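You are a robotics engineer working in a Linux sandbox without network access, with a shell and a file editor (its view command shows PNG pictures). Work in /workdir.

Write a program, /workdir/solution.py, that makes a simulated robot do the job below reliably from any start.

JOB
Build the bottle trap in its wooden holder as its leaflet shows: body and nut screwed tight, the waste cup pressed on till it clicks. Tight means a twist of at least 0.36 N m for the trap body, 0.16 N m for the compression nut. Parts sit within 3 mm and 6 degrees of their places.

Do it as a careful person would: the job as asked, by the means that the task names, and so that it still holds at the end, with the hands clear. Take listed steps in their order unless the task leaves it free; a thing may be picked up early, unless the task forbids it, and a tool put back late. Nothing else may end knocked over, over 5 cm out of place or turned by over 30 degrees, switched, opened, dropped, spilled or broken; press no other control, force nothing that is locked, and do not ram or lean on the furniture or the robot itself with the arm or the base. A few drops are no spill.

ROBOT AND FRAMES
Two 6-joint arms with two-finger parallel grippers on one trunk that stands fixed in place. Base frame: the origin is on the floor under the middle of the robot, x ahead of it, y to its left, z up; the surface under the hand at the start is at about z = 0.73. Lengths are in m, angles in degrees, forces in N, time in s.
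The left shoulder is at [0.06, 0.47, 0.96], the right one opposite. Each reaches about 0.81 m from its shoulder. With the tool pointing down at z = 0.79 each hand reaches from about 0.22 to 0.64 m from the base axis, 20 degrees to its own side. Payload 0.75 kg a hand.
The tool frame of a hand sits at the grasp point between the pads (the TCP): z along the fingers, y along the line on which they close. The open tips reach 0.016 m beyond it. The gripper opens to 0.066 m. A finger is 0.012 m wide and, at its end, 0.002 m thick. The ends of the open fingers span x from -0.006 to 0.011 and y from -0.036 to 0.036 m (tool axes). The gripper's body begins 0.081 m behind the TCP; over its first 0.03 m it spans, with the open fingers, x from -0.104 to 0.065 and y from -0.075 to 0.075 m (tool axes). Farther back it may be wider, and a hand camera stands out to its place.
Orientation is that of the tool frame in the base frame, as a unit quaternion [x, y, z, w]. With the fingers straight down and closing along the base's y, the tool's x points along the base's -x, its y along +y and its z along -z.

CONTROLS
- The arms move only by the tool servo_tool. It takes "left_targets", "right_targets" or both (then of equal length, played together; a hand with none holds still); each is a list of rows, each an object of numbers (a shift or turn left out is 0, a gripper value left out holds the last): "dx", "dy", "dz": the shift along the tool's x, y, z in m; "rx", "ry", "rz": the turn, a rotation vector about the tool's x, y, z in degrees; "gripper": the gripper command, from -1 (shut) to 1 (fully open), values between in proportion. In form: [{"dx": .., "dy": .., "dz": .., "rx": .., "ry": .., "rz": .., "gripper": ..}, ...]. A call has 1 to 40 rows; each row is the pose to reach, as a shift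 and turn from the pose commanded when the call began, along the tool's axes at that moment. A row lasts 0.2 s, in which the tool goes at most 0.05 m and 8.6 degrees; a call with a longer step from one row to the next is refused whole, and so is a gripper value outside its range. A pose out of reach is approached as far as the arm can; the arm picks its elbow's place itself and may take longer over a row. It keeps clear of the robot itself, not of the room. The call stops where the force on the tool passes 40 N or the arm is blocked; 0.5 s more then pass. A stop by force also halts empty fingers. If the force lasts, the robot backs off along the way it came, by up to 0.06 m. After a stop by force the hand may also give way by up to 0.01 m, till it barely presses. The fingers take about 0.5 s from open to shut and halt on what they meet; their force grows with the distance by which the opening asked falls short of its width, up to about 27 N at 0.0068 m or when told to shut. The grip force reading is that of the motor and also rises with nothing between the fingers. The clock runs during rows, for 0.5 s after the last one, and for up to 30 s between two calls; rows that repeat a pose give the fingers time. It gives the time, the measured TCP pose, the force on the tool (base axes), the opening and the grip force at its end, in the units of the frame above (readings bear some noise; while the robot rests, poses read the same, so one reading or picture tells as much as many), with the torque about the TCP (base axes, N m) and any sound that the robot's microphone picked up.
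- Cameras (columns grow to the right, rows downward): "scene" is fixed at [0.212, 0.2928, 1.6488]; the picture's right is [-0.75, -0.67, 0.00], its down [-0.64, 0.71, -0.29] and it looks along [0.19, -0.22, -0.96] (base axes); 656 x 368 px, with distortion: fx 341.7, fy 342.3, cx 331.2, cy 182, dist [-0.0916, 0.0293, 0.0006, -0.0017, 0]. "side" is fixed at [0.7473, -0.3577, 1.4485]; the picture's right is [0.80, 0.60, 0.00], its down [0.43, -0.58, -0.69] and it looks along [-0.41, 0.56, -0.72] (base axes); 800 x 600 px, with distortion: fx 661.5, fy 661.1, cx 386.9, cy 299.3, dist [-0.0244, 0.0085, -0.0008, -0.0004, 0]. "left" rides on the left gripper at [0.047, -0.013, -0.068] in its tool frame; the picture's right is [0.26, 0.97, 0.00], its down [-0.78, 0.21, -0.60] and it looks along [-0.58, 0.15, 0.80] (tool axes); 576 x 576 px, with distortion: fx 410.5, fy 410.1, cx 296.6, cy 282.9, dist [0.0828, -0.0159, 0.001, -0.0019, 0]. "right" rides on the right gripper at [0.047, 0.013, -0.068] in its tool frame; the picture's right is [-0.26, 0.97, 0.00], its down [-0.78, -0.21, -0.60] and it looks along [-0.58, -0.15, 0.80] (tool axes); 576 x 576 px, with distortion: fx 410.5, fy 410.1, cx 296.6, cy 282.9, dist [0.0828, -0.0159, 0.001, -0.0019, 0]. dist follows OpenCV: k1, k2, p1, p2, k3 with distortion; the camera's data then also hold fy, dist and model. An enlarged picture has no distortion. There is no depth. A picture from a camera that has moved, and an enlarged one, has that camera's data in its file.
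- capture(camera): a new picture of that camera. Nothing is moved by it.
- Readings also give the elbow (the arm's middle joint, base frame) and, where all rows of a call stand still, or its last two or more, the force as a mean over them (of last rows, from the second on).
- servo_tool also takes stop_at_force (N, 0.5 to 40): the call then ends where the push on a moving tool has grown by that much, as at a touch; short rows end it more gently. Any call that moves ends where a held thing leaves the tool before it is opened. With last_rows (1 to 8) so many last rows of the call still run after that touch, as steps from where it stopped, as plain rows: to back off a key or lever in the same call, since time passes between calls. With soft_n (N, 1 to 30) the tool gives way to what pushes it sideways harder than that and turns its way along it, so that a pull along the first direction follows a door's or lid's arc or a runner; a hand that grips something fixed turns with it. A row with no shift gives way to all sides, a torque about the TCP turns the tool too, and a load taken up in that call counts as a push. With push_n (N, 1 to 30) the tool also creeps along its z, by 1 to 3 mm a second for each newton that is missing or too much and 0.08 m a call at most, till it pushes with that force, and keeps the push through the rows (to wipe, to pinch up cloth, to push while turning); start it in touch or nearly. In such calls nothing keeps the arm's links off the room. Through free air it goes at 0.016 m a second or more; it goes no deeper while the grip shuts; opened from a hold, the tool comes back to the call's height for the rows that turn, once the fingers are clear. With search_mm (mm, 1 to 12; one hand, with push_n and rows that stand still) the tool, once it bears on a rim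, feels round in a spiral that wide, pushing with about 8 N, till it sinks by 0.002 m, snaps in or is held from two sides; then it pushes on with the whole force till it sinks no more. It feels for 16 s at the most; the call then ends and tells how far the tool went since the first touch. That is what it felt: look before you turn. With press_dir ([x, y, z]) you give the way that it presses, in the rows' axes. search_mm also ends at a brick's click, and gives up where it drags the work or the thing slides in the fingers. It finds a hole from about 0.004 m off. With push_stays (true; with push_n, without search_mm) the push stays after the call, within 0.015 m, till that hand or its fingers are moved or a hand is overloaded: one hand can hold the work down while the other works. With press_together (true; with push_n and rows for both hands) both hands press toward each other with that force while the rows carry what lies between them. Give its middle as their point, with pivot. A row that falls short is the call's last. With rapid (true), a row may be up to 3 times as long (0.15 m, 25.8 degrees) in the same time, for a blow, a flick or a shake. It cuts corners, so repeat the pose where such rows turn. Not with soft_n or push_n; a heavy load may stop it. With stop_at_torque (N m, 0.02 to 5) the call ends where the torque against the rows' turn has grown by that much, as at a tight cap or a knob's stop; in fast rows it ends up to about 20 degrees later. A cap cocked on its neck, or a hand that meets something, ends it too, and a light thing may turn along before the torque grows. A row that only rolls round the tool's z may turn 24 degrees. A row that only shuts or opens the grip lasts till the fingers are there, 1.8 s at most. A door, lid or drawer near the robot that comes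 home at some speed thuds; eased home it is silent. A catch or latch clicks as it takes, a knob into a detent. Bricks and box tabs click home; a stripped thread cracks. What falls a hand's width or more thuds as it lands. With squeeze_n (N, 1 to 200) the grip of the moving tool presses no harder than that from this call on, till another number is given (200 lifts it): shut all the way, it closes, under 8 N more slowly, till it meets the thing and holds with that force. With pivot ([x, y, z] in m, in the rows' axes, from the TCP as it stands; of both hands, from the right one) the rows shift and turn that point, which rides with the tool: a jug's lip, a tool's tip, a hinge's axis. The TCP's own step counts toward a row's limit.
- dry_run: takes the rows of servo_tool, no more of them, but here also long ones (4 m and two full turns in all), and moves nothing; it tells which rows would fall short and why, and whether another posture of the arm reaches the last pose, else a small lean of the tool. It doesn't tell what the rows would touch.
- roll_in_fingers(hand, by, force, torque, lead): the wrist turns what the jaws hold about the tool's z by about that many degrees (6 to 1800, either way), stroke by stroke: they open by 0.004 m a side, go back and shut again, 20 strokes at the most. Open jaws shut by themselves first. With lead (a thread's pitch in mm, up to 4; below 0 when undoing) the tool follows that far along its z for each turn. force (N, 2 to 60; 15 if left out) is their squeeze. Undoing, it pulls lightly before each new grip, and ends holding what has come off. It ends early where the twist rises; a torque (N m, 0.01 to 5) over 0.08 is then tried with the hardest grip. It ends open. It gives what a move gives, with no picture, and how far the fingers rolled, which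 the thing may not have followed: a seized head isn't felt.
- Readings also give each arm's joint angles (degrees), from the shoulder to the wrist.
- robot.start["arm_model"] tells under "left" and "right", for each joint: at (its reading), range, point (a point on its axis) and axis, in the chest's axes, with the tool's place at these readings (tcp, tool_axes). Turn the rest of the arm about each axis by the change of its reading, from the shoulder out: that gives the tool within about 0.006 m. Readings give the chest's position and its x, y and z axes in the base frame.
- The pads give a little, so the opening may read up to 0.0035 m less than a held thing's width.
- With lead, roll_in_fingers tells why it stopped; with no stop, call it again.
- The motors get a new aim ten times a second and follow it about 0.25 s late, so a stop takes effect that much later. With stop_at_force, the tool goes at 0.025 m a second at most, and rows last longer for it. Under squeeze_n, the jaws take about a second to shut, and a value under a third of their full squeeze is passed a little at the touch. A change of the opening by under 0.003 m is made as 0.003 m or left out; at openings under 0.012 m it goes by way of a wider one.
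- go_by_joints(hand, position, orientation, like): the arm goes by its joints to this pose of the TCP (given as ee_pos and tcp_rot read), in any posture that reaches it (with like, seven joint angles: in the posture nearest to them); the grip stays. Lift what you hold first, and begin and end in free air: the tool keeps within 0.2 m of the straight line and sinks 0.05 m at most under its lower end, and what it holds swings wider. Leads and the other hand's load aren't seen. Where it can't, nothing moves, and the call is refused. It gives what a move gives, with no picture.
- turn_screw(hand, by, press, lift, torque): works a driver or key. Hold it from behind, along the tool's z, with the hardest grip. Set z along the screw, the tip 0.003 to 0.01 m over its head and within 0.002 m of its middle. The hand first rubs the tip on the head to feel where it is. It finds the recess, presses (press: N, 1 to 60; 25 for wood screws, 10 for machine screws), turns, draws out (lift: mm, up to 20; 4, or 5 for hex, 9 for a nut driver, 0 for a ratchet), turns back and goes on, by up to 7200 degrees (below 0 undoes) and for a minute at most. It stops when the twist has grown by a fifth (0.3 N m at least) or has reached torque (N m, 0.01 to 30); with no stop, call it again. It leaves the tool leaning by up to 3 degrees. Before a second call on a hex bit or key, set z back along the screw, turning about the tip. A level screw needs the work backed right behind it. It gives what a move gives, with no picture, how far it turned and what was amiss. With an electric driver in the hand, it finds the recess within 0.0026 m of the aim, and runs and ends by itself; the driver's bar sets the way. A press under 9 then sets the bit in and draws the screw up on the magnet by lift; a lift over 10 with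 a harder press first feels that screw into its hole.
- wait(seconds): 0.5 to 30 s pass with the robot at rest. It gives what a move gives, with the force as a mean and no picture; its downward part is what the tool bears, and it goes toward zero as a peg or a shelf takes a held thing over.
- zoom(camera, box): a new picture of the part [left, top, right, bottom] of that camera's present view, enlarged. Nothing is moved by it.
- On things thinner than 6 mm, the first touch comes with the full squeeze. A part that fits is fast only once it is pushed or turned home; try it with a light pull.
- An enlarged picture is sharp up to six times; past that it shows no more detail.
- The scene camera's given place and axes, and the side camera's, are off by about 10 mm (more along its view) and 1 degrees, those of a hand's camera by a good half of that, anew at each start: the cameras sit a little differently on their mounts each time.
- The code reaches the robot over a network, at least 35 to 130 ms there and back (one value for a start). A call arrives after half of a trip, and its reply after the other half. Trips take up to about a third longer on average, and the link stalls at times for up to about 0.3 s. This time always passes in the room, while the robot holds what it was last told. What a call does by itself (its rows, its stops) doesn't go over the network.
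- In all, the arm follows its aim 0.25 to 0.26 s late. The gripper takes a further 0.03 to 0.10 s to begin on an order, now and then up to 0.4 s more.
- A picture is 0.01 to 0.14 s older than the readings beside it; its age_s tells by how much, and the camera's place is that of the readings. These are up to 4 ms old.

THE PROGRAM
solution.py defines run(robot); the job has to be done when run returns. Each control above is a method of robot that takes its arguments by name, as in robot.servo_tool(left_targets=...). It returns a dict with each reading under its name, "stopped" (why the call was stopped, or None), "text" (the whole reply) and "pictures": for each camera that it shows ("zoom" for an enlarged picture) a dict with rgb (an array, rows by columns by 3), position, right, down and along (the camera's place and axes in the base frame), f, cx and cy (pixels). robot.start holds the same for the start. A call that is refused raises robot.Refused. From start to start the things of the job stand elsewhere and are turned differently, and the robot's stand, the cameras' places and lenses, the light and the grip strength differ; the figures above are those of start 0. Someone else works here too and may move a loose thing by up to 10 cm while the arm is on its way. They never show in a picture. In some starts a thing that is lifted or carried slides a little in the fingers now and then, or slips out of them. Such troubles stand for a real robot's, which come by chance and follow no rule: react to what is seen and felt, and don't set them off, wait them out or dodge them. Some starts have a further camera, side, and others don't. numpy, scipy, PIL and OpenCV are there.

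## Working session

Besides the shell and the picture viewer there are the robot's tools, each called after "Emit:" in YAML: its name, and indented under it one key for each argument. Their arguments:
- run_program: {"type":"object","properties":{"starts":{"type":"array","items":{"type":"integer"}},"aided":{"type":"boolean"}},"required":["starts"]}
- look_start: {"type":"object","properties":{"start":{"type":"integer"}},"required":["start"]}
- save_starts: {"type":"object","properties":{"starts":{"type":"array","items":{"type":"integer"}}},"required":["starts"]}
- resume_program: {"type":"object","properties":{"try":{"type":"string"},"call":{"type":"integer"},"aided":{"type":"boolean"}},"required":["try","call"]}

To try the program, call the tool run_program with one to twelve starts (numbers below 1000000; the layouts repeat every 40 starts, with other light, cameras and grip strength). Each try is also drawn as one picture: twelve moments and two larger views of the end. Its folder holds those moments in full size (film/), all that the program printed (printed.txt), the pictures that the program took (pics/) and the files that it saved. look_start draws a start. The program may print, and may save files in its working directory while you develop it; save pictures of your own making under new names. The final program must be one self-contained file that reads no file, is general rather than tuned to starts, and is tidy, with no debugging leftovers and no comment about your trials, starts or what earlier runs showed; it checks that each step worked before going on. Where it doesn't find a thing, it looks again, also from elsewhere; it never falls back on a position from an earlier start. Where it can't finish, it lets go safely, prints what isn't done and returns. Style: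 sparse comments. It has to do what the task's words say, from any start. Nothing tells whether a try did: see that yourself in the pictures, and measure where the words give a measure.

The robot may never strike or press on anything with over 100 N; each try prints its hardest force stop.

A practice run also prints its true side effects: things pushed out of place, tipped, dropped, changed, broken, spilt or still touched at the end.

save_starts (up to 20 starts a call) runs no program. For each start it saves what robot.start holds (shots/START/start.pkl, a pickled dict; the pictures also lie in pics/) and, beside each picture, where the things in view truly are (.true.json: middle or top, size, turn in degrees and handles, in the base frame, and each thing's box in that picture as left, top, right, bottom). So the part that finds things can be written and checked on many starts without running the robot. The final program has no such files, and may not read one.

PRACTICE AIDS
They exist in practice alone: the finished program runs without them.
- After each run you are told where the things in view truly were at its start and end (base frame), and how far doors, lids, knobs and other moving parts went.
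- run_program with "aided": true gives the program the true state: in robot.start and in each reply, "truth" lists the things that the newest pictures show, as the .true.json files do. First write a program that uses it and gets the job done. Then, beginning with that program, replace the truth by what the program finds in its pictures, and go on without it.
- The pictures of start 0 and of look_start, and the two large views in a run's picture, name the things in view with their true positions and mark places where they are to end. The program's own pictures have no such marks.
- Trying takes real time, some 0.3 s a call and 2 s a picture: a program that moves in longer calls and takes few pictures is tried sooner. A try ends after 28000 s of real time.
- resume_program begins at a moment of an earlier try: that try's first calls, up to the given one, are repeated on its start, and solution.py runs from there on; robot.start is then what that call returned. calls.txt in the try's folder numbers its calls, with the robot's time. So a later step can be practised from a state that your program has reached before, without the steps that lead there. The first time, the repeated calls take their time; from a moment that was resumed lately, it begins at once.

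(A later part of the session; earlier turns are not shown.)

```bash
cd /workdir && cat src/p1_vision.py
```

```text
from p0_geo import *


# ------------------------------------------------------------------ shapes
# Sizes are given in mm. A shape is a list of solids; each yields edge points and blocks rays.

def along(segments, step):
    points, tangents = [np.zeros((0, 3))], [np.zeros((0, 3))]
    for p, q in segments:
        count = max(1, int(norm(q - p) / step))
        points.append(p + (np.arange(count)[:, None] + 0.5) / count * (q - p))
        tangents.append(np.tile(unit(q - p), (count, 1)))
    return np.vstack(points), np.vstack(tangents)


class Lathe:
    """A turned solid: its (r, z) outline and the rings of it that show as edges."""

    CELL = 0.2 * MM

    def __init__(self, outline, rings):
        self.outline, self.rings = np.array(outline) * MM, np.array(rings) * MM
        self.radius, self.top = self.outline.max(0)
        self.bottom = self.outline[:, 1].min()
        cells = (self.outline - [0, self.bottom - MM]) / self.CELL
        section = np.zeros((int(cells[:, 1].max()) + 6, int(cells[:, 0].max()) + 6), np.uint8)
        cv2.fillPoly(section, [np.round(cells * 16).astype(np.int32)], 1, shift=4)
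        self.section = cv2.erode(section, np.ones((5, 5), np.uint8)).astype(bool)
        self.hull = ConvexHull(np.vstack([self.outline, self.outline * [-1, 1]])).equations

    def edges(self, eye, step):
        sides = []
        for (r0, z0), (r1, z1) in zip(self.outline[:-1], self.outline[1:]):
            if z1 - z0 > 2.5 * MM and r0 > 0:
                cosine = (r0 + (r1 - r0) / (z1 - z0) * (eye[2] - z0)) / (norm(eye[:2]) + 1e-9)
                if abs(cosine) < 1:
                    for a in heading(eye) + np.array([-1, 1]) * np.arccos(cosine):
                        out = np.array([np.cos(a), np.sin(a), 0])
                        sides.append((r0 * out + z0 * UP, r1 * out + z1 * UP))
        points, tangents = ([part] for part in along(sides, step))
        for r, z in self.rings:
            a = np.linspace(0, 2 * np.pi, max(12, int(2 * np.pi * r / step)), endpoint=False)
            points.append(np.c_[r * np.cos(a), r * np.sin(a), 0 * a + z])
            tangents.append(np.c_[-np.sin(a), np.cos(a), 0 * a])
        return np.vstack(points), np.vstack(tangents)

    def blocks(self, P, eye):
        ray, size = unit(eye - P), np.hypot(self.radius, (self.top - self.bottom) / 2)
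        to_middle = (self.top + self.bottom) / 2 * UP - P
        closest = (to_middle * ray).sum(1)
        near = norm(to_middle - closest[:, None] * ray, axis=1) < size
        t = np.maximum(closest[near] - size, 0)[:, None] + np.arange(0, 2 * size, 0.8 * MM)
        X = P[near, None] + ray[near, None] * t[..., None]
        row = np.clip(((X[..., 2] - self.bottom + MM) / self.CELL + 0.5).astype(int), 0, len(self.section) - 1)
        column = (np.hypot(X[..., 0], X[..., 1]) / self.CELL + 0.5).astype(int)
        near[near] = self.section[row, np.minimum(column, self.section.shape[1] - 1)].any(1)
        return near

    def gap(self, P):
        return (np.c_[np.hypot(P[:, 0], P[:, 1]), P[:, 2]] @ self.hull[:, :2].T + self.hull[:, 2]).max(1)

    def corners(self):
        a = np.arange(16) * np.pi / 8
        return np.vstack([np.c_[r * np.cos(a), r * np.sin(a), 0 * a + z] for r, z in self.outline])


class Block:
    """The convex solid round some points (or none), with straight edges."""

    def __init__(self, points, segments=()):
        self.points, self.segments = np.reshape(points, (-1, 3)) * MM, np.array(segments) * MM
        self.faces = np.unique(ConvexHull(self.points).equations.round(7) if len(points) else [[0, 0, 0, 1.0]], axis=0)

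    def edges(self, eye, step):
        return along(self.segments, step)

    def blocks(self, P, eye):
        a, b = (X @ self.faces[:, :3].T + self.faces[:, 3] + 0.3 * MM for X in (P, eye))
        t = a / (a - b + 1e-12)
        return ~((a > 0) & (b > 0)).any(1) & (np.where(a > 0, t, 0).max(1) < np.where(b > 0, t, 1).min(1))

    def gap(self, P):
        return (P @ self.faces[:, :3].T + self.faces[:, 3]).max(1)

    def corners(self):
        return self.points


class Moved:
    """A solid in another place."""

    def __init__(self, solid, frame):
        self.solid, self.frame, self.back = solid, frame, inv(frame)

    def edges(self, eye, step):
        P, D = self.solid.edges(apply(self.back, eye), step)
        return apply(self.frame, P), D @ self.frame[:3, :3].T

    def blocks(self, P, eye):
        return self.solid.blocks(apply(self.back, P), apply(self.back, eye))

    def gap(self, P):
        return self.solid.gap(apply(self.back, P))

    def corners(self):
        return apply(self.frame, self.solid.corners())


def prism(polygon, bottom, top, shown='t', solid=True):
    """shown: edges at the (t)op, at the (b)ottom and (v)ertical ones."""
    low, high = (np.c_[polygon, np.full(len(polygon), z)] for z in (bottom, top))
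    edges = {'t': zip(high, np.roll(high, 1, 0)), 'b': zip(low, np.roll(low, 1, 0)), 'v': zip(low, high)}
    return Block(np.vstack([low, high]) if solid else [], [edge for kind in shown for edge in edges[kind]])


def hexagon(radius):
    a = np.arange(6) * np.pi / 3
    return radius * np.c_[np.cos(a), np.sin(a)]


def oblong(x, y):
    return [(x, -y), (x, y), (-x, y), (-x, -y)]


def ring(inner, outer, height):
    outline = [(inner, 0.8), (inner + 0.8, 0), (outer - 0.5, 0), (outer, 0.5), (outer, height - 0.5),
               (outer - 0.5, height), (inner + 0.8, height), (inner, height - 0.8)]
    return [Lathe(outline, [outline[k] for k in (0, 3, 4, 7)])]


def disc(radius, bottom, top):
    return Lathe([(0, bottom), (radius, bottom), (radius, top), (0, top)], [(radius, top)])


def finger_outline(width):
    segments = []
    for side in (-1, 1):
        y = width / MM / 2 - 0.2
        segments += [((-1.5, side * (y + 0.1), 15.1), (-13.3, side * (y + 3.36), -17.3)),
                     ((-0.5, side * y, 16), (7.8, side * y, 16)),
                     ((8.7, side * (y + 2.3), 15.1), (13.1, side * (y + 12.2), -7.3))]
    return [Block([], segments)]


def finger_solids(width):
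    """The fingers with some margin, for what they hide."""
    y = width / MM / 2
    return [Block([(x, side * (y + out), z) for z, xs, outs in ((18, (-2.5, 10), (-1.2, 3)), (-42, (-24, 22), (4, 32)))
                   for x in xs for out in outs]) for side in (-1, 1)]


OUTLET = shift(z=40 * MM) @ spin(1, np.pi / 2)
SHAPES = {
    'holder': [prism(oblong(54.95, 54.95), 0, 8), prism(hexagon(23.74), 10, 24, solid=False),
               Lathe([(0, 8), (41.8, 8), (41.8, 24), (0, 24)], [(41.8, 8), (41.8, 24)])]
    + [Moved(disc(3.6, 8, 8.5), shift(x * MM, y * MM)) for x, y in oblong(45, 45)],
    'bowl': [Lathe([(0, 20.7), (27.15, 20.7), (27.15, 39.9), (29.1, 39.9), (29.1, 43.9), (24.5, 43.9), (24.5, 59),
                    (23.4, 60), (21, 60), (21, 22), (0, 22)],
                   [(27.15, 20.7), (29.1, 39.9), (29.1, 43.9), (24.5, 43.9), (24.5, 59), (23.4, 60), (21, 60),
                    (21, 22)]),
             prism(hexagon(23.2), 0, 20.7, 'bv')],
    'bowl seal': ring(25.2, 29.5, 4),
    'body': [Lathe([(26.1, 0), (29, 0), (29.6, 1), (29.6, 14), (29.3, 14), (29.3, 60), (26.2, 64.9), (20.9, 64.9),
                    (20.9, 79), (20, 80), (17.8, 80), (16.8, 79), (16.8, 60), (26.1, 60)],
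                   [(26.1, 0), (29.1, 0.1), (29.6, 14), (29.3, 60), (26.2, 64.9), (20.8, 64.9), (20, 80), (17.8, 80),
                    (16.8, 79)]),
             Moved(Lathe([(15, 27), (17.55, 27), (17.55, 51.1), (17, 52.1), (15, 52.1)], [(17, 52.1), (15, 52.1)]),
                   OUTLET)],
    'tube': [Lathe([(12.9, 0), (16, 0), (16, 65.4), (19.9, 65.4), (19.9, 67.8), (16, 67.8), (16, 104), (15.2, 105),
                    (12.9, 105)],
                   [(15.9, 0.3), (16.1, 65.3), (19.8, 65.3), (19.9, 67.6), (16, 68), (16, 104), (15.2, 105),
                    (12.9, 105)])],
    'tube seal': ring(16.4, 20.5, 6),
    'nut': [Lathe([(22.4, 0), (26.6, 0), (26.6, 23.3), (26.1, 24), (17.3, 24), (16.7, 23.4), (16.7, 20.7),
                   (22.4, 20.7)],
                  [(22.4, 0), (26.6, 0), (26.6, 20.2), (26.2, 23.7), (17.3, 24), (16.7, 23.4), (16.7, 20.7)])],
    'cup': [Lathe([(16, 0), (19.5, 0), (19.5, 15), (27.9, 21), (27.9, 36), (30, 37), (30, 39), (25.9, 39), (24.9, 38),
                   (24.9, 23), (12, 19), (16, 17)],
                  [(16, 0), (19.5, 0), (19.5, 15), (27.9, 21), (30, 39), (25.9, 39), (24.9, 38), (24.9, 23)])],
    'strainer': [Lathe([(0, 0), (21, 0), (23.5, 2.5), (23.5, 8.65), (2.9, 8.65), (2.9, 19.1), (6.85, 19.1),
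                        (6.85, 27.8), (5.5, 28.8), (0, 28.8)],
                       [(21, 0), (23.5, 2.5), (23.5, 8.65), (6.85, 19.1), (5.5, 28.8)])],
    'seal rest': [prism(oblong(35, 70), 0, 6), prism(oblong(12, 70), 6, 14)],
    'tube stand': [prism(oblong(30, 30), 0, 10), disc(11.5, 10, 34)],
    'soap tank': [Lathe([(0, 0), (23.5, 0), (23.5, 36), (20, 40), (13.3, 40), (13.3, 46), (9.5, 46), (9.5, 41),
                         (0, 41)], [(23.5, 36), (13.3, 46), (9.5, 46)])],
    'drip dish': [Lathe([(0, 0), (37, 0), (37, 16), (31, 16), (31, 4), (0, 4)], [(37, 16), (31, 16), (31, 4)])],
    'bristle head': [disc(28, 0, 28), disc(11.5, 28, 39)],
    'tank cap': [disc(13.5, 0, 18)],
    'leaflet': [Block([(x, y, z) for x, z in ((0, 0), (193, 0), (96.5, 265)) for y in (-212, 212)])],
}
CORNERS = {name: np.vstack([solid.corners() for solid in shape]) for name, shape in SHAPES.items()}
MIDDLE = {name: (P.min(0) + P.max(0)) / 2 for name, P in CORNERS.items()}
RADIUS = {name: norm(P - MIDDLE[name], axis=1).max() for name, P in CORNERS.items()}


# ------------------------------------------------------------------ vision

class View:
    """An undistorted picture, its camera's pose, and the things (shape, pose) that may hide others in it."""

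    def __init__(self, picture, camera=None, screens=()):
        given = Rotation.from_matrix(np.c_[picture['right'], picture['down'], picture['along']]).as_matrix()
        self.given = pose(given, picture['position'])
        self.camera = self.given if camera is None else camera
        self.screens = list(screens)
        self.f, self.centre, rgb = float(picture['f']), np.array([picture['cx'], picture['cy']]), picture['rgb']
        self.size = np.array(rgb.shape[1::-1])
        self.valid = picture.get('valid', np.ones(rgb.shape[:2], np.uint8))
        if 'dist' in picture:
            lens, plain = (np.array([[self.f, 0, self.centre[0]], [0, fy, self.centre[1]], [0, 0, 1]])
                           for fy in (picture['fy'], self.f))
            maps = cv2.initUndistortRectifyMap(lens, np.array(picture['dist'], float), None, plain,
                                               rgb.shape[1::-1], cv2.CV_32FC1)
            rgb = cv2.remap(rgb, *maps, cv2.INTER_CUBIC, borderMode=cv2.BORDER_REPLICATE)
            self.valid = cv2.remap(self.valid, *maps, cv2.INTER_NEAREST)
        self.valid = cv2.erode(self.valid, np.ones((7, 7), np.uint8), borderValue=0)
        self.rgb = rgb

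    @property
    def eye(self):
        return self.camera[:3, 3]

    def shrunk(self, f):
        """The same view with a focal length of f pixels at the most."""
        size = np.round(self.size * min(1, f / self.f)).astype(int)
        scale, (right, down, along) = size[0] / self.size[0], self.camera[:3, :3].T
        rgb, valid = (cv2.resize(image, tuple(size.tolist()), interpolation=cv2.INTER_AREA)
                      for image in (self.rgb, self.valid))
        cx, cy = (self.centre + 0.5) * scale - 0.5
        view = View(dict(rgb=rgb, valid=valid, position=self.eye, right=right, down=down, along=along, f=self.f * scale,
                         cx=cx, cy=cy), screens=self.screens)
        view.backdrop = self.backdrop
        return view

    @cached_property
    def tones(self):
        """Lightness, redness and greenness, on a log scale."""
        tones = cv2.GaussianBlur(self.rgb.astype(np.float32), (0, 0), 0.8)
        tones += 25
        return cv2.transform(np.log(tones, out=tones), np.array([[1 / 3, 1 / 3, 1 / 3], [1, 0, -1], [-0.5, 1, -0.5]]))

    @cached_property
    def ridges(self):
        """For each of twelve directions, a blurred map of the edges that run that way."""
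        tones = cv2.GaussianBlur(self.tones, (0, 0), 0.9)
        gx, gy = cv2.Sobel(tones, -1, 1, 0) / 8, cv2.Sobel(tones, -1, 0, 1) / 8
        xx, xy, yy = (gx * gx).sum(2), (gx * gy).sum(2), (gy * gy).sum(2)
        maps = np.zeros((12,) + xx.shape, np.float32)
        for k, angle in enumerate(np.arange(12, dtype=np.float32) * np.pi / 12):
            c, s = np.cos(angle), np.sin(angle)
            across = xx * s * s - 2 * xy * s * c + yy * c * c
            edge = self.valid * across / (across + 12 * (xx + yy - across) + 0.015 ** 2)
            maps[k] = cv2.GaussianBlur(cv2.dilate(edge, np.ones((3, 3))), (0, 0), 1.5)
        return maps

    @cached_property
    def backdrop(self):
        return np.median(self.tones[::4, ::4][self.valid[::4, ::4] > 0], 0)

    def directions(self, P, D):
        return np.round(heading(self.pixels(P + 1e-4 * D) - self.pixels(P)) / np.pi * 12).astype(int) % 12

    def pixels(self, P):
        X = apply(inv(self.camera), P)
        return X[..., :2] / np.maximum(X[..., 2:], 1e-3) * self.f + self.centre

    def rays(self, pixels):
        uv = (np.asarray(pixels) - self.centre) / self.f
        return unit(np.concatenate([uv, np.ones_like(uv[..., :1])], -1)) @ self.camera[:3, :3].T

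    def shows(self, P):
        u = np.clip(self.pixels(P), 0, self.size - 1).astype(int)
        return self.valid[u[..., 1], u[..., 0]] > 0

    def open_to(self, P, things):
        seen = np.ones(len(P), bool)
        for shape, place in things:
            back = inv(place)
            for solid in shape:
                seen[seen] = ~solid.blocks(apply(back, P[seen]), apply(back, self.eye))
        return seen

    def outline(self, shape, T, spacing=5):
        """Points and tangents of the edges of a thing that this view shows, and their share of those facing it."""
        eye = apply(inv(T), self.eye)
        step = max(spacing * norm(eye) / self.f, 0.8 * MM)
        P, D = (np.vstack(column) for column in zip(*(solid.edges(eye, step) for solid in shape)))
        P, D = apply(T, P), D @ T[:3, :3].T
        facing = self.open_to(P, [(shape, T)])
        seen = facing & self.shows(P)
        seen[seen] = self.open_to(P[seen], self.screens)
        return P[seen], D[seen], seen.sum() / max(facing.sum(), 1)

    def scan(self, P, D, reach):
        """Looks across each edge point: the pixel shift per metre, the offsets of edges found, and their strengths."""
        u = self.pixels(P)
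        tangent = unit(self.pixels(P + 1e-4 * D) - u)
        normal = np.c_[-tangent[:, 1], tangent[:, 0]]
        steps = np.arange(-reach - 1, reach + 1.01, 0.5)
        profile = 0
        for aside in (-2, 0, 2):
            at = (u[:, None] + normal[:, None] * steps[:, None] + aside * tangent[:, None]).astype(np.float32)
            profile += cv2.remap(self.tones, at[..., 0], at[..., 1], cv2.INTER_CUBIC, borderMode=cv2.BORDER_REPLICATE)
        slope = norm(profile[:, 2:] - profile[:, :-2], axis=2) / 3
        a, b, c = slope[:, :-2], slope[:, 1:-1], slope[:, 2:]
        peak = (b > a) & (b >= c)
        offsets = steps[2:-2] + np.where(peak, 0.25 * (a - c) / np.minimum(a - 2 * b + c, -1e-9), 0)
        X = apply(inv(self.camera), P)
        gain = np.c_[normal, -(normal * X[:, :2]).sum(1) / X[:, 2]] * self.f / X[:, 2:] @ self.camera[:3, :3].T
        return gain, offsets, peak * b ** 2 / (b ** 2 + 0.02 ** 2)


Fit = namedtuple('Fit', 'pose score count share information')


def fit(view, shape, T, spread, reaches=(12, 5, 3)):
    """Moves a shape onto the edges in a view. spread: how unsure its pose is, as a twist in its own axes."""
    prior, stiffness = T, np.diag(np.array(spread, float) ** -2)
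    for reach in reaches:
        P, D, share = view.outline(shape, T)
        if not len(P):
            return Fit(T, 0.0, 0, 0.0, np.zeros((6, 6)))
        gain, offsets, strength = view.scan(P, D, reach)
        gain = gain @ T[:3, :3]
        J = np.c_[gain, np.cross(apply(inv(T), P), gain)]
        so_far, d = untwist(inv(prior) @ T), np.zeros(6)
        for blur in np.geomspace(reach / 2, max(0.6, reach / 6), 8):
            gaps = offsets - (J @ d)[:, None]
            votes = strength * np.exp(-0.5 * (gaps / blur) ** 2)
            total = votes.sum(1)
            weighted = J.T * (0.3 * total / (total + 0.2) / blur ** 2)
            pull = weighted @ ((votes * gaps).sum(1) / (total + 1e-12))
            d += np.linalg.solve(weighted @ J + stiffness, pull - stiffness @ (so_far + d))
        T = T @ twist(d)
    leeway = np.maximum(1, 0.15 * MM * norm(gain, axis=1))[:, None]
    hits = (strength * np.exp(-0.5 * ((offsets - (J @ d)[:, None]) / leeway) ** 2)).max(1)
    ways = np.cos((view.directions(P, D)[:, None] - np.arange(12)) * np.pi / 12) ** 2 + 0.01
    weakest = (hits @ ways / np.maximum(ways.sum(0), 0.15 * len(hits))).min()  # one straight edge alone is no match
    return Fit(T, min(hits.mean(), weakest + 0.08), len(hits), share, weighted @ J)


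def peaks(votes, count, apart):
    votes = votes.copy()
    for _ in range(count):
        y, x = np.unravel_index(votes.argmax(), votes.shape)
        cv2.circle(votes, (int(x), int(y)), apart, 0, -1)
        yield x, y


def slide(view, shape, T, span):
    """How well a shape's outline matches the picture at each shift of up to span, and the outline's middle."""
    P, D, _ = view.outline(shape, T, 6)
    radius = int(span * view.f / norm(T[:3, 3] - view.eye)) + 2
    votes = np.zeros((2 * radius + 1, 2 * radius + 1), np.float32)
    if len(P) < 8:
        return votes, T[:3, 3]
    ridges = np.pad(view.ridges, [(0, 0), (radius, radius), (radius, radius)])
    for k, (x, y) in zip(view.directions(P, D), np.round(view.pixels(P)).astype(int)):
        votes += ridges[k, y:y + 2 * radius + 1, x:x + 2 * radius + 1]
    return votes / len(P), P.mean(0)


def search(view, shape, T, spread, span, count=3):
    """Fits a shape that may be up to span away from T, sideways in the view."""
    votes, middle = slide(view, shape, T, span)
    sight, starts = middle - view.eye, [T]
    for peak in peaks(votes, count * bool(votes.any()), 8):
        ray = view.rays(view.pixels(middle) + peak - len(votes) // 2)
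        starts.append(shift(*ray * norm(sight) - sight) @ T)
    return max((fit(view, shape, S, spread) for S in starts), key=lambda found: found.score)
```

```bash
cd /workdir && cat t57.py; echo ------; cat D.sh; echo ------; cat dev/ed.py; echo -----; cat e.py; echo ------; cat dev/full.py; echo -----; cat R.sh; echo ----; cat t27.py; echo ----; tail -40 runs/084_start29/printed.txt; ls runs/084_start29 | head
```

```text
"""Worth of each part where it is absent (views of the part below) and where it is present."""
import sys,glob,time; sys.path[:0]=['dev','src']
from sees import *
import tr
names=sys.argv[1].split(',')
def starts_of(b,name):
    seat=SEATS[name]; T=b.seat(name,seat.rest)
    level=[shift(*b.seat(name,z)[:3,3])@spin(2,heading(T[:3,0])) for z in np.linspace(seat.home,seat.mouth,int(seat.mouth-seat.home)//4+2)]
    return [T]+level+cocked(name,level[-1])
ims=[];labs=[]
for name in names:
    prev=PARTS[PARTS.index(name)-1]; A=[];P=[]
    for d in sorted(sum((glob.glob('runs/%s*/%s.pkl'%(p,name)) for p in sys.argv[2].split(',')),[])):
        run=d.split('/')[1]; b=tr.load(d,None); R=[r for r in records(run) if r['caller']=='examine' and r['T'] is not None]
        for who,out in ((prev,A),(name,P)):
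            rs=[r for r in R if r['name']==who and norm((r['T'][:3,3]-b.things['holder'][:3,3])[:2])<0.01]
            for r in rs[-(2 if who in('cup','nut','body') else 1):]:
                v=view_of(r)
                if who==prev: v.screens.append((SHAPES[prev],r['T']))
                T,w=identify(v,name,starts_of(b,name),spread_of(2,4),3*MM,42); out.append(w)
                if len(sys.argv)>3 and ((who==prev and w>float(sys.argv[3])) or (who==name and w<float(sys.argv[4]))):
                    im=v.rgb[...,::-1].copy()
                    for x,y in v.pixels(v.outline(SHAPES[name],T)[0]): cv2.circle(im,(int(x*16),int(y*16)),20,(0,255,0),-1,cv2.LINE_AA,4)
                    ims.append(im); labs.append('%s %.2f'%(run,w))
    print(name,'absent',' '.join('%.2f'%w for w in sorted(A)[::-1][:12]),'| present',' '.join('%.2f'%w for w in sorted(P)[:12]),len(A),len(P),flush=True)
if ims: mont(ims[:15],5,'v/a.png',0.48,labs[:15])
------
#!/bin/bash
c=$(grep "^checkpoint $2 call" runs/$1/log.txt | tail -1 | awk '{print $NF}')
sed "s#CKPT#$1/$2#; s/CALL/$c/; s/SEED/$3/; s/NAMES/'$4'.split(',')/" dev/drop.py > solution.py; echo call $c
------
def sub(f,a,b,n=1):
    s=open(f).read(); assert s.count(a)>=1,(f,a); assert n!=1 or s.count(a)==1,(f,a,s.count(a)); open(f,'w').write(s.replace(a,b))
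def cut(f,a,b,new):
    s=open(f).read(); i=s.index(a); j=s.index(b,i) if b else len(s); open(f,'w').write(s[:i]+new+s[j:])
P0,P1,P2,P3,P4,P5,P6=['/workdir/src/p%d_%s.py'%x for x in enumerate('geo vision arm hand survey plan job'.split())]
-----
import sys,re; sys.path[:0]=['dev']
from ed import *
sub(P6,"""        for aside, hand in product((0.08, -0.08), self.hands):
            hand.swing(hand.joints_for(shift(0.4, aside * hand.sign, 1.02) @ pointing(0, -15 * DEG, 0)))
""","""        for hand in self.hands:
            axes = pointing(-90 * DEG * hand.sign, 25 * DEG, np.pi)
            hand.swing(hand.joints_for(shift(0.44, 0.06 * hand.sign, 1.0) @ axes))
""")
------
import sys; sys.path[:0]=['/workdir/dev','/workdir/src']
import tr, p6_job as M
def run(robot):
    tr.install(M); M.run(tr.Counted(robot))
-----
#!/bin/bash
# R.sh RUN CKPT COUNT TRIES : writes a resuming solution.py and tells the call
c=$(grep "^checkpoint $2 call" runs/$1/log.txt | tail -1 | awk '{print $NF}')
t=0; [[ "$2" == trouble* ]] && t=1
sed "s#CKPT#$1/$2#; s/CALL/$c/; s/TROUBLE/$t/; s/COUNT/${3:-8}/; s/TRIES/${4:-4}/" dev/res.py > solution.py; echo call $c
----
import sys,pickle,time; sys.path[:0]=['/workdir/dev',sys.argv[2] if len(sys.argv)>2 else '/workdir/src']
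from p4_survey import *
np.set_printoptions(precision=1,suppress=True,linewidth=170)
from util import truth
N={'bowl':'trap bowl','body':'trap body','tube':'inlet tube','nut':'compression nut','cup':'waste cup','strainer':'basket strainer','leaflet':'trap leaflet'}
class R: pass
for s in eval(sys.argv[1]):
    out,r,st=pickle.load(open(f'runs/033_start{s}/tiles.pkl','rb')); pics=[z for b,z in out]
    R.start=st; w=World(R); w.overview=lambda x:pics
    t=time.time(); w.anchor(find_holder(w.scene(pics),0.55)); w.take_in(w.scene(pics),LOOSE); t1=time.time()-t
    th=truth(s); th.update({t['name']:t for t in r['truth']})
    d={n:apply(T,MIDDLE[n])-th[N.get(n,n)]['centre'] for n,T in w.things.items() if N.get(n,n) in th}
    m=np.median(list(d.values()),0)
    views=[View(p,w.camera) for p in pics]; fine=from_above(views,.6*MM); coarse=from_above(views,1.3*MM); o=[]
    for n in PARTS:
        c=[(merit(fine,n,f),norm((apply(f.pose,MIDDLE[n])-apply(w.things[n],MIDDLE[n]))[:2])<0.012) for f in candidates(coarse,fine,n)]
        o.append('%s %.2f/%.2f'%(n,max([a for a,b in c if b]+[0]),max([a for a,b in c if not b]+[0])))
    print(s,'%.1f'%t1,'miss',set(SHAPES)-set(w.things),{n:np.round((x-m)*1e3).tolist() for n,x in d.items() if norm(x-m)>.005},' '.join(o))
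----
Trouble: the left arm was stopped: stopped in row 31 (left hand): the held thing left the tool; the commanded pose is now the measured one
Trouble: the fingers missed the strainer
Trouble: the fingers missed the strainer
Trouble: the fingers missed the strainer
Trouble: the fingers missed the strainer
Trouble: the fingers missed the strainer
Trouble: the fingers missed the strainer
Trouble: the strainer is not home
Trouble: the fingers missed the strainer
Trouble: the fingers missed the strainer
Not fitted: strainer
calls.txt
film
film.png
pics
printed.txt
solution.py
```

```bash
cd /workdir && cat src/p5_plan.py
```

```text
from p4_survey import *


# ---------------------------------------------------------------- planning

TURNS = spin(2, np.arange(36) * 10 * DEG)
BACK = 45 * MM


class Hold:
    """A way to hold a part (mm): pads at a height on its axis, or aside on its wall, and fingers pitched from the axis.

    flat: the wall is pinched by its faces, with the fingers pitched from the radius."""

    def __init__(self, height, width, pitches, aside=0, flat=False, frame=np.eye(4)):
        self.height, self.width, self.opening = height * MM, width * MM, min(width * MM + 12 * MM, OPEN)
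        self.pitches = np.radians(np.array(pitches))
        rise = 5 * np.abs(np.sin(self.pitches)) * (aside and not flat)
        poses = [[TURNS @ shift(0, side * aside * MM, (height + up) * MM) @ spin(0, -side * flat * np.pi / 2)
                  @ spin(1, np.pi - pitch) for side in ((1, -1) if aside else (1,))]
                 for pitch, up in zip(self.pitches, rise)]
        self.poses = frame @ np.reshape(poses, (len(pitches), -1, 4, 4)) @ inv(PADS)


def backed(T, distance=BACK):
    """Tool poses drawn back along the fingers, or straight up where the camera is on the lower side."""
    way = unit(np.stack([np.minimum(T[..., 2, 0], 0), 0 * T[..., 2, 1], np.minimum(T[..., 2, 2], -0.4)], -1))
    T = T.copy()
    T[..., :3, 3] += distance * np.einsum('...ij,...j->...i', T[..., :3, :3], way)
    return T


def pitches(least, most):
    return [pitch for pitch in range(-most, most + 1, 10) if abs(pitch) >= least]


# The first hold of each part is the one by which it is fitted; the others serve to set it down elsewhere.
HOLDS = {'bowl': [Hold(51.5, 49, range(20, 71, 10)), Hold(51.5, 49, range(-70, 11, 10)),
                  Hold(30, 54.3, pitches(90, 150))],
         'bowl seal': [Hold(2.5, 4.3, pitches(0, 30), 27.35), Hold(2, 4, pitches(0, 60), 25, flat=True)],
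         'body': [Hold(73.5, 41.8, pitches(0, 70)), Hold(73.5, 41.8, pitches(80, 90)), Hold(9, 59.2, pitches(90, 160)),
                  Hold(45, 35, pitches(0, 80), frame=OUTLET)],
         'tube': [Hold(94, 32, pitches(0, 70)), Hold(45, 32, pitches(50, 130)), Hold(15, 32, pitches(110, 180))],
         'tube seal': [Hold(3.2, 4.1, pitches(0, 30), 18.45), Hold(3, 6, pitches(0, 60), 16.5, flat=True)],
         'nut': [Hold(13, 53.4, pitches(0, 60)), Hold(12, 53.4, pitches(70, 150))],
         'cup': [Hold(33, 60, pitches(0, 60)), Hold(7.5, 39, pitches(80, 150))],
         'strainer': [Hold(23.5, 13.7, pitches(0, 40)), Hold(24.5, 13.7, pitches(50, 90)),
                      Hold(5.6, 47, pitches(70, 130))]}

# Other leans (degrees) in which a part can be let go, so that it ends upright or on its side.
SIDEWAYS = {'bowl': (84.2,), 'bowl seal': (35, 50), 'tube seal': (35, 50), 'nut': (90,), 'cup': (68.2, 85),
            'strainer': (30, 50)}

NECK, BARREL, KNURL = Hold(73.5, 41.8, pitches(0, 30)), Hold(48, 58, pitches(0, 30)), Hold(13, 53.4, pitches(0, 30))
STRADDLES = {'bowl seal': Hold(63, 52, pitches(0, 30)), 'tube seal': Hold(108, 35.5, pitches(0, 30))}
POKE = Hold(42, 0, pitches(0, 20))

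# Each part's place: the thing it goes onto, and the heights on that thing (mm) at which the part's foot is
# when the two meet, when it comes to rest, and when it is home.
Seat = namedtuple('Seat', 'on mouth rest home')
SEATS = {'bowl': Seat('holder', 24, 8.5, 8.5), 'bowl seal': Seat('bowl', 60, 43.8, 43.8),
         'body': Seat('bowl', 60, 52.7, 47.5), 'tube': Seat('body', 80, 15.3, 15.3),
         'tube seal': Seat('tube', 105, 67.8, 67.8), 'nut': Seat('tube', 84, 59.5, 54.5),
         'cup': Seat('tube', 105, 92.5, 91), 'strainer': Seat('cup', 37, 23.4, 23.4)}

# The leaflet has the outlet on the right, and the body gets tight 913 degrees after its thread takes.
OUTLET_AT_FIRST = (-90 + 913) * DEG
OUTLET_AMISS = 20


def hand_balls(opening, sign):
    """Balls (x, y, z, radius) that stand for a gripper in the tool frame."""
    balls = []
    for back in (0, 5, 11, 18, 26, 35, 45, 56, 68, 80):
        t, margin = min(back / 68, 1), min(back / 12, 2.5)
        xs, ys = np.linspace(-1.5 - 24 * t, 8.5 + 16 * t, 2 if back < 20 else 3), (6 * t, 2.5 + 0.42 * back)
        balls += [(x, side * (opening / MM / 2 + y), 16.3 - back, margin) for x in xs for y in ys for side in (-1, 1)]
    balls += [(x, y, z, 12) for x in (-31, 24) for y in np.linspace(-69, 69, 9) for z in (-75, -102)]
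    balls += [(-3, y, z, 12) for y in (-69, 69) for z in (-75, -102)]
    balls += [(x, -13 * sign, z, 15) for x in (40, 52) for z in (-75, -88)]
    balls += [(x, y, z, 14) for x, z in ((-64, -108), (-88, -103), (-105, -118), (-100, -138)) for y in (-16, 0, 16)]
    return np.array(balls + [(0, 0, z, 46) for z in (-135, -165, -195)]) * MM


class Planner(World):
    """Finds poses and ways in which an arm keeps clear of the things."""

    def __init__(self, robot):
        super().__init__(robot)
        self.hands = [Hand(robot, side) for side in ('left', 'right')]
        self.failures = []

    def gaps(self, hand, q, opening, but=(), load=None):
        """For each posture, how far the arm and its load (name, pose in the tool) stay from each thing."""
        balls = hand_balls(opening, hand.sign)
        if load:
            balls = np.vstack([balls, np.pad(apply(load[1], CORNERS[load[0]][::3]), ((0, 0), (0, 1)))])
        elbow, wrist, _ = (T[:, None, :3, 3] for T in hand.chain(q))
        forearm = apply(hand.stand(hand.error), wrist + np.linspace(0, 0.6, 5)[:, None] * (elbow - wrist))
        P = np.concatenate([apply(hand.tool_at(q), balls[:, :3]), forearm], 1)
        radius = np.r_[balls[:, 3], [45 * MM] * 5]
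        unseen = np.abs(P[..., 1] - self.things['holder'][1, 3]) > 0.44
        gaps = {'table': (P[..., 2] - radius - TABLE - 0.11 * unseen).min(1),
                'platform': (np.maximum(P[..., 0] - hand.error[9] - 0.188, P[..., 2] - 0.842) - radius).min(1)}
        for name in self.things.keys() - set(but):
            offset = P - apply(self.things[name], MIDDLE[name])
            near = np.einsum('ijk,ijk->ij', offset, offset) < (RADIUS[name] + radius + 40 * MM) ** 2
            each = np.ones(near.shape)
            each[near] = self.gap(P[near], name)
            gaps[name] = (each - radius).min(1)
        return gaps

    def clearance(self, hand, q, opening=OPEN, but=(), load=None):
        return np.min(list(self.gaps(hand, q, opening, but, load).values()), 0)

    def costs(self, hand, tools, opening, but, lift=0.0):
        """How awkward each tool pose is, also when drawn back or lifted; inf if it is impossible."""
        shape, tools = tools.shape[:-2], tools.reshape(-1, 4, 4)
        stages = [tools, backed(tools, BACK / 2), backed(tools)] + [shift(z=lift) @ tools] * (lift > 0)
        q = hand.joints_for(np.array(stages))
        able = hand.reaches(q).all(0) & (np.ptp(q, axis=0).max(1) < 50 * DEG)
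        stretch, wrist = (q[..., 2].min(0) - hand.bend) / DEG, q[..., 4].min(0) / DEG
        cost = (np.maximum(40 - stretch, 0) / 18) ** 2 + (np.maximum(42 - wrist, 0) / 16) ** 2
        cost += (q[0, :, 3] / (110 * DEG)) ** 2 + (q[0, :, 5] / (160 * DEG)) ** 8 + np.exp(q[0, :, 1] / DEG / 2 - 33.5)
        cost += sum(6 * (norm((tools - failed) * [1, 1, 1, 20], axis=(1, 2)) < 0.7) for failed in self.failures)
        for stage in q:
            if able.any():
                for name, gap in self.gaps(hand, stage[able], opening, but).items():
                    least, ample = (0.2 * MM, 4 * MM) if name in ('table', 'seal rest') else (2 * MM, 12 * MM)
                    cost[able] += np.where(gap < least, np.inf, 3 * (np.maximum(ample - gap, 0) / (10 * MM)) ** 2)
                able &= np.isfinite(cost)
        return np.where(able, cost, np.inf).reshape(shape)

    def seat(self, name, height):
        """The upright pose of a part at a height (mm) on the thing that it goes onto."""
        turn = heading(self.things['holder'][:3, 0]) + OUTLET_AT_FIRST * (name == 'body')
        return shift(*apply(self.things[SEATS[name].on], height * MM * UP)) @ spin(2, turn)

    def seat_costs(self, hand, name, grasps):
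        seat = SEATS[name]
        height = seat.mouth if name in SEALS else seat.rest
        return self.costs(hand, self.seat(name, height) @ grasps, HOLDS[name][0].opening, (name, seat.on),
                          (seat.mouth - height + 25) * MM)

    def fitting_costs(self, name):
        """For each hand and grasp, how awkward it is to bring a part to its seat."""
        hold, tables = HOLDS[name][0], []
        for hand in self.hands:
            as_held = self.seat_costs(hand, name, hold.poses)
            turned = np.sort(as_held.reshape(len(hold.pitches), -1, 36))[..., 5 if name == 'bowl' else 1].repeat(36, 1)
            cost = np.minimum(as_held, turned + OUTLET_AMISS) if name == 'body' else turned
            tables.append(cost + (hold.pitches[:, None] / (45 * DEG)) ** 2)
        return tables

    def best_grasp(self, name, T, hold, onward, but=()):
        """The cheapest (cost, hand, hold, grasp) for a part at T, given each hand's costs of going on from there."""
        tools, options = T @ hold.poses, []
        for hand, later in zip(self.hands, onward):
            cost = later + np.zeros(tools.shape[:2])
            able = np.isfinite(cost) & (tools[..., 2, 2] < -0.3)
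            cost[~able] = np.inf
            if able.any():
                X = apply(inv(backed(tools[able]) @ hand.camera) @ T, CORNERS[name][::5])
                in_sight = (np.abs(X[..., :2]) < 0.68 * X[..., 2:]).all(2).mean(1)
                cost[able] += self.costs(hand, tools[able], hold.opening, [name, *but], BACK)
                cost[able] += 40 * np.maximum(0.4 - in_sight, 0)
            options.append((cost.min(), hand, hold, hold.poses.reshape(-1, 4, 4)[cost.argmin()]))
        return min(options, key=lambda option: option[0])

    def grasp_on(self, name, hold, onward):
        """The best grasp on a part where it is; one that hangs on the stack is taken by its highest side."""
        T = self.things[name]
        if not self.stacked(name):
            return self.best_grasp(name, T, hold, onward)
        heights = (T @ hold.poses @ PADS)[..., 2, 3]
        below = (heights.max(1, keepdims=True) - heights) / MM
        return self.best_grasp(name, T, hold, [cost + below for cost in onward], [SEATS[name].on])

    def direct_grasp(self, name):
        return self.grasp_on(name, HOLDS[name][0], self.fitting_costs(name))

    def any_grasp(self, name):
        """The best grasp for moving a part: from above, and with the fingers toward the part's foot if that can be."""
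        def awkward(hold):
            return 2 + 2 * (self.things[name] @ hold.poses)[..., 2, 2] + 1.5 * (1 + hold.poses[..., 2, 2]) ** 2

        options = [self.grasp_on(name, hold, [awkward(hold)] * 2) for hold in HOLDS[name]]
        return min(options, key=lambda option: option[0])

    @contextmanager
    def foreseeing(self, name, toward):
        """Builds the stack in thought until it is a part's turn, with the outlet toward a point."""
        things = dict(self.things)
        for part in PARTS[:PARTS.index(name)]:
            if part not in self.fixed:
                T = self.seat(part, SEATS[part].home)
                self.things[part] = shift(*T[:3, 3]) @ spin(2, heading(toward - T[:3, 3]))
        try:
            yield
        finally:
            self.things = things

    def in_the_way(self, name):
        """Whether a part lies so near the holder that the growing stack would hit it or wall it in."""
        T = self.things[name]
        if norm((apply(T, MIDDLE[name]) - self.things['holder'][:3, 3])[:2]) > 0.15:
            return False
        with self.foreseeing(name, apply(T, MIDDLE[name])):
            P = apply(T, CORNERS[name])
            P = np.vstack([P, (P + np.roll(P, 16, 0)) / 2])
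            hit = any(self.gap(P, part).min() < 12 * MM for part in PARTS[:PARTS.index(name)] if part not in self.fixed)
            later = self.any_grasp(name)[0]
        return hit or later > self.any_grasp(name)[0] + 3

    def free_spots(self, name):
        """Places on the table with room for a part, the roomiest first."""
        centre = self.things['holder'][:3, 3]
        x, y = np.mgrid[0.3:0.62:0.015, -0.24:0.241:0.015]
        P = np.c_[x.ravel(), y.ravel() + centre[1], 0 * x.ravel() + TABLE]
        room = np.min([self.gap(P + z * UP, other) for other in self.things if other != name
                       for z in (5 * MM, 25 * MM, 60 * MM)] + [norm(P - centre, axis=1) - 70 * MM], 0)
        while room.max() > RADIUS[name] + 5 * MM:
            k = room.argmax()
            yield P[k], room[k] - RADIUS[name]
            room[norm(P - P[k], axis=1) < 50 * MM] = 0

    def station(self, hand, name, grasp, opening):
        """The best place on the table for a held part, and one from which it can be fitted if there is such."""
        tips = apply(grasp, hand_balls(opening, hand.sign)[:8, :3])

        def options_at(spot, room, rests):
            for rest in rests:
                turning = lean_of(rest) > DEG or name == 'body'
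                rolls = TURNS[::18] if turning and name != 'body' else TURNS[:1]
                places = (shift(*spot) @ TURNS[::3, None] @ rest @ rolls).reshape(-1, 4, 4)
                drop = np.clip(TABLE + MM - apply(places, tips)[..., 2].min(1), 0, 12 * MM)
                places[:, 2, 3] += drop
                cost = self.costs(hand, places @ grasp, opening, [name], BACK) + drop / MM
                cost += max(0, 2 - room / (20 * MM)) + lean_of(rest) + 4 * (lean_of(rest) > DEG and name in SIDEWAYS)
                yield from ((cost[k], places[k]) for k in np.argsort(cost)[:8 if turning else 1] if cost[k] < np.inf)

        def options(rests):
            return sum(islice(filter(None, (list(options_at(*spot, rests)) for spot in self.free_spots(name))), 6), [])

        def total(option):
            with self.foreseeing(name, option[1][:3, 3]):
                return option[0] + min(self.best_grasp(name, option[1], HOLDS[name][0], onward)[0], 50)

        plumb = resting(name, lean_of(grasp @ spin(1, np.pi)) / DEG, -heading(grasp[:3, 2]) / DEG)
        choice = (options([rest for rest, _ in RESTS[name]] + [resting(name, lean) for lean in SIDEWAYS.get(name, ())])
                  or options([plumb]))
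        if not choice:
            raise Trouble('there is no place to set the %s down' % name)
        with self.foreseeing(name, hand.shoulder):
            onward = self.fitting_costs(name)
        return min(choice, key=total)[1]

    def stroke(self, name, hold, span, allowed=True):
        """The best (hand, grasp, angle) for turning a part of the stack clockwise by up to span steps of 10 degrees."""
        best = np.inf, None, None, None
        for hand in self.hands:
            tools = shift(*self.things[name][:3, 3]) @ spin(2, heading(self.things[name][:3, 0])) @ hold.poses
            cost, q = self.costs(hand, tools, hold.opening, [name]), hand.joints_for(tools)
            cost += (hold.pitches[:, None] / (25 * DEG)) ** 2
            smooth = np.abs(q - np.roll(q, 1, 1)).max(2) < 30 * DEG
            total = np.where(allowed, cost, np.inf)
            for steps in range(1, span + 1):
                total = total + np.where(np.roll(smooth, steps - 1, 1), np.roll(cost, steps, 1), np.inf)
                pitch, turn = np.unravel_index(total.argmin(), total.shape)
                worth = total.min() / (steps + 1) + 1.2 * span / steps
                if worth < best[0]:
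                    best = worth, hand, hold.poses[pitch, turn], steps * 10 * DEG
        if best[1] is None:
            raise Trouble('no hand can turn the %s' % name)
        return best[1:]

    def route(self, hand, goal, opening):
        """Joint poses that lead to a goal over the things, slowly where there is little room."""
        low = np.maximum(hand.limits[:, 0] + DEG, [-9, -9, hand.bend + 12 * DEG, -9, 8 * DEG, -9])

        def exits(q):
            for back, rise in product((0, BACK), (0, 0.04, 0.08, 0.13, 0.2)):
                T = backed(hand.tool_at(q), back)
                stops = [T] * (back > 0) + [shift(z=rise) @ T] * (rise > 0)
                yield back + rise, [q] + [np.clip(hand.joints_for(S), low, hand.limits[:, 1] - DEG) for S in stops]

        best, but = (np.inf, None, None), hand.load[:1] if hand.load else ()
        for first, last in sorted(product(exits(hand.q), exits(goal)), key=lambda ways: ways[0][0] + ways[1][0]):
            corners = first[1] + last[1][::-1]
            path = np.vstack([np.linspace(a, b, int(np.abs(b - a).max() / (2.5 * DEG)) + 3)
                              for a, b in zip(corners, corners[1:])])
            gap = self.clearance(hand, path, opening, but, hand.load)
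            wanted = np.minimum(*(gap[k] + 0.08 * np.abs(path - path[k]).max(1) for k in (0, -1)))
            lack, danger = ((np.minimum(wanted, most) - gap).max() for most in (30 * MM, 6 * MM))
            if danger < 6 * MM and lack + 3 * danger < best[0]:
                best = lack + 3 * danger, path, gap
            if best[0] < 2 * MM:
                break
        if best[1] is None:
            raise Trouble('there is no clear way for the %s arm' % hand.side)
        return hand.paced(best[1], np.interp(best[2][1:], [10 * MM, 40 * MM], [3, 1]))

    def vantages(self, hand, point, distances, slants, lean, clear, count=1500):
        """Postures from which a hand's camera sees a point; slants and lean (degrees) bound sight line and fingers."""
        draw = np.random.default_rng(0).uniform
        R = pointing(draw(-np.pi, np.pi, count), draw(0, lean * DEG, count), draw(-np.pi, np.pi, count))
        sight = unit((R @ hand.camera)[:, :3, 2] + 0.35 * R[:, :3, 2])
        R[:, :3, 3] = point - sight * draw(*distances, count)[:, None] - (R @ hand.camera)[:, :3, 3]
        q, slant = hand.joints_for(R), np.arccos(-sight[:, 2]) / DEG
        q = q[hand.reaches(q, 10 * DEG) & (q[:, 4] > 25 * DEG) & (slant > slants[0]) & (slant < slants[1])]
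        return q[self.clearance(hand, q) > clear] if len(q) else q
```

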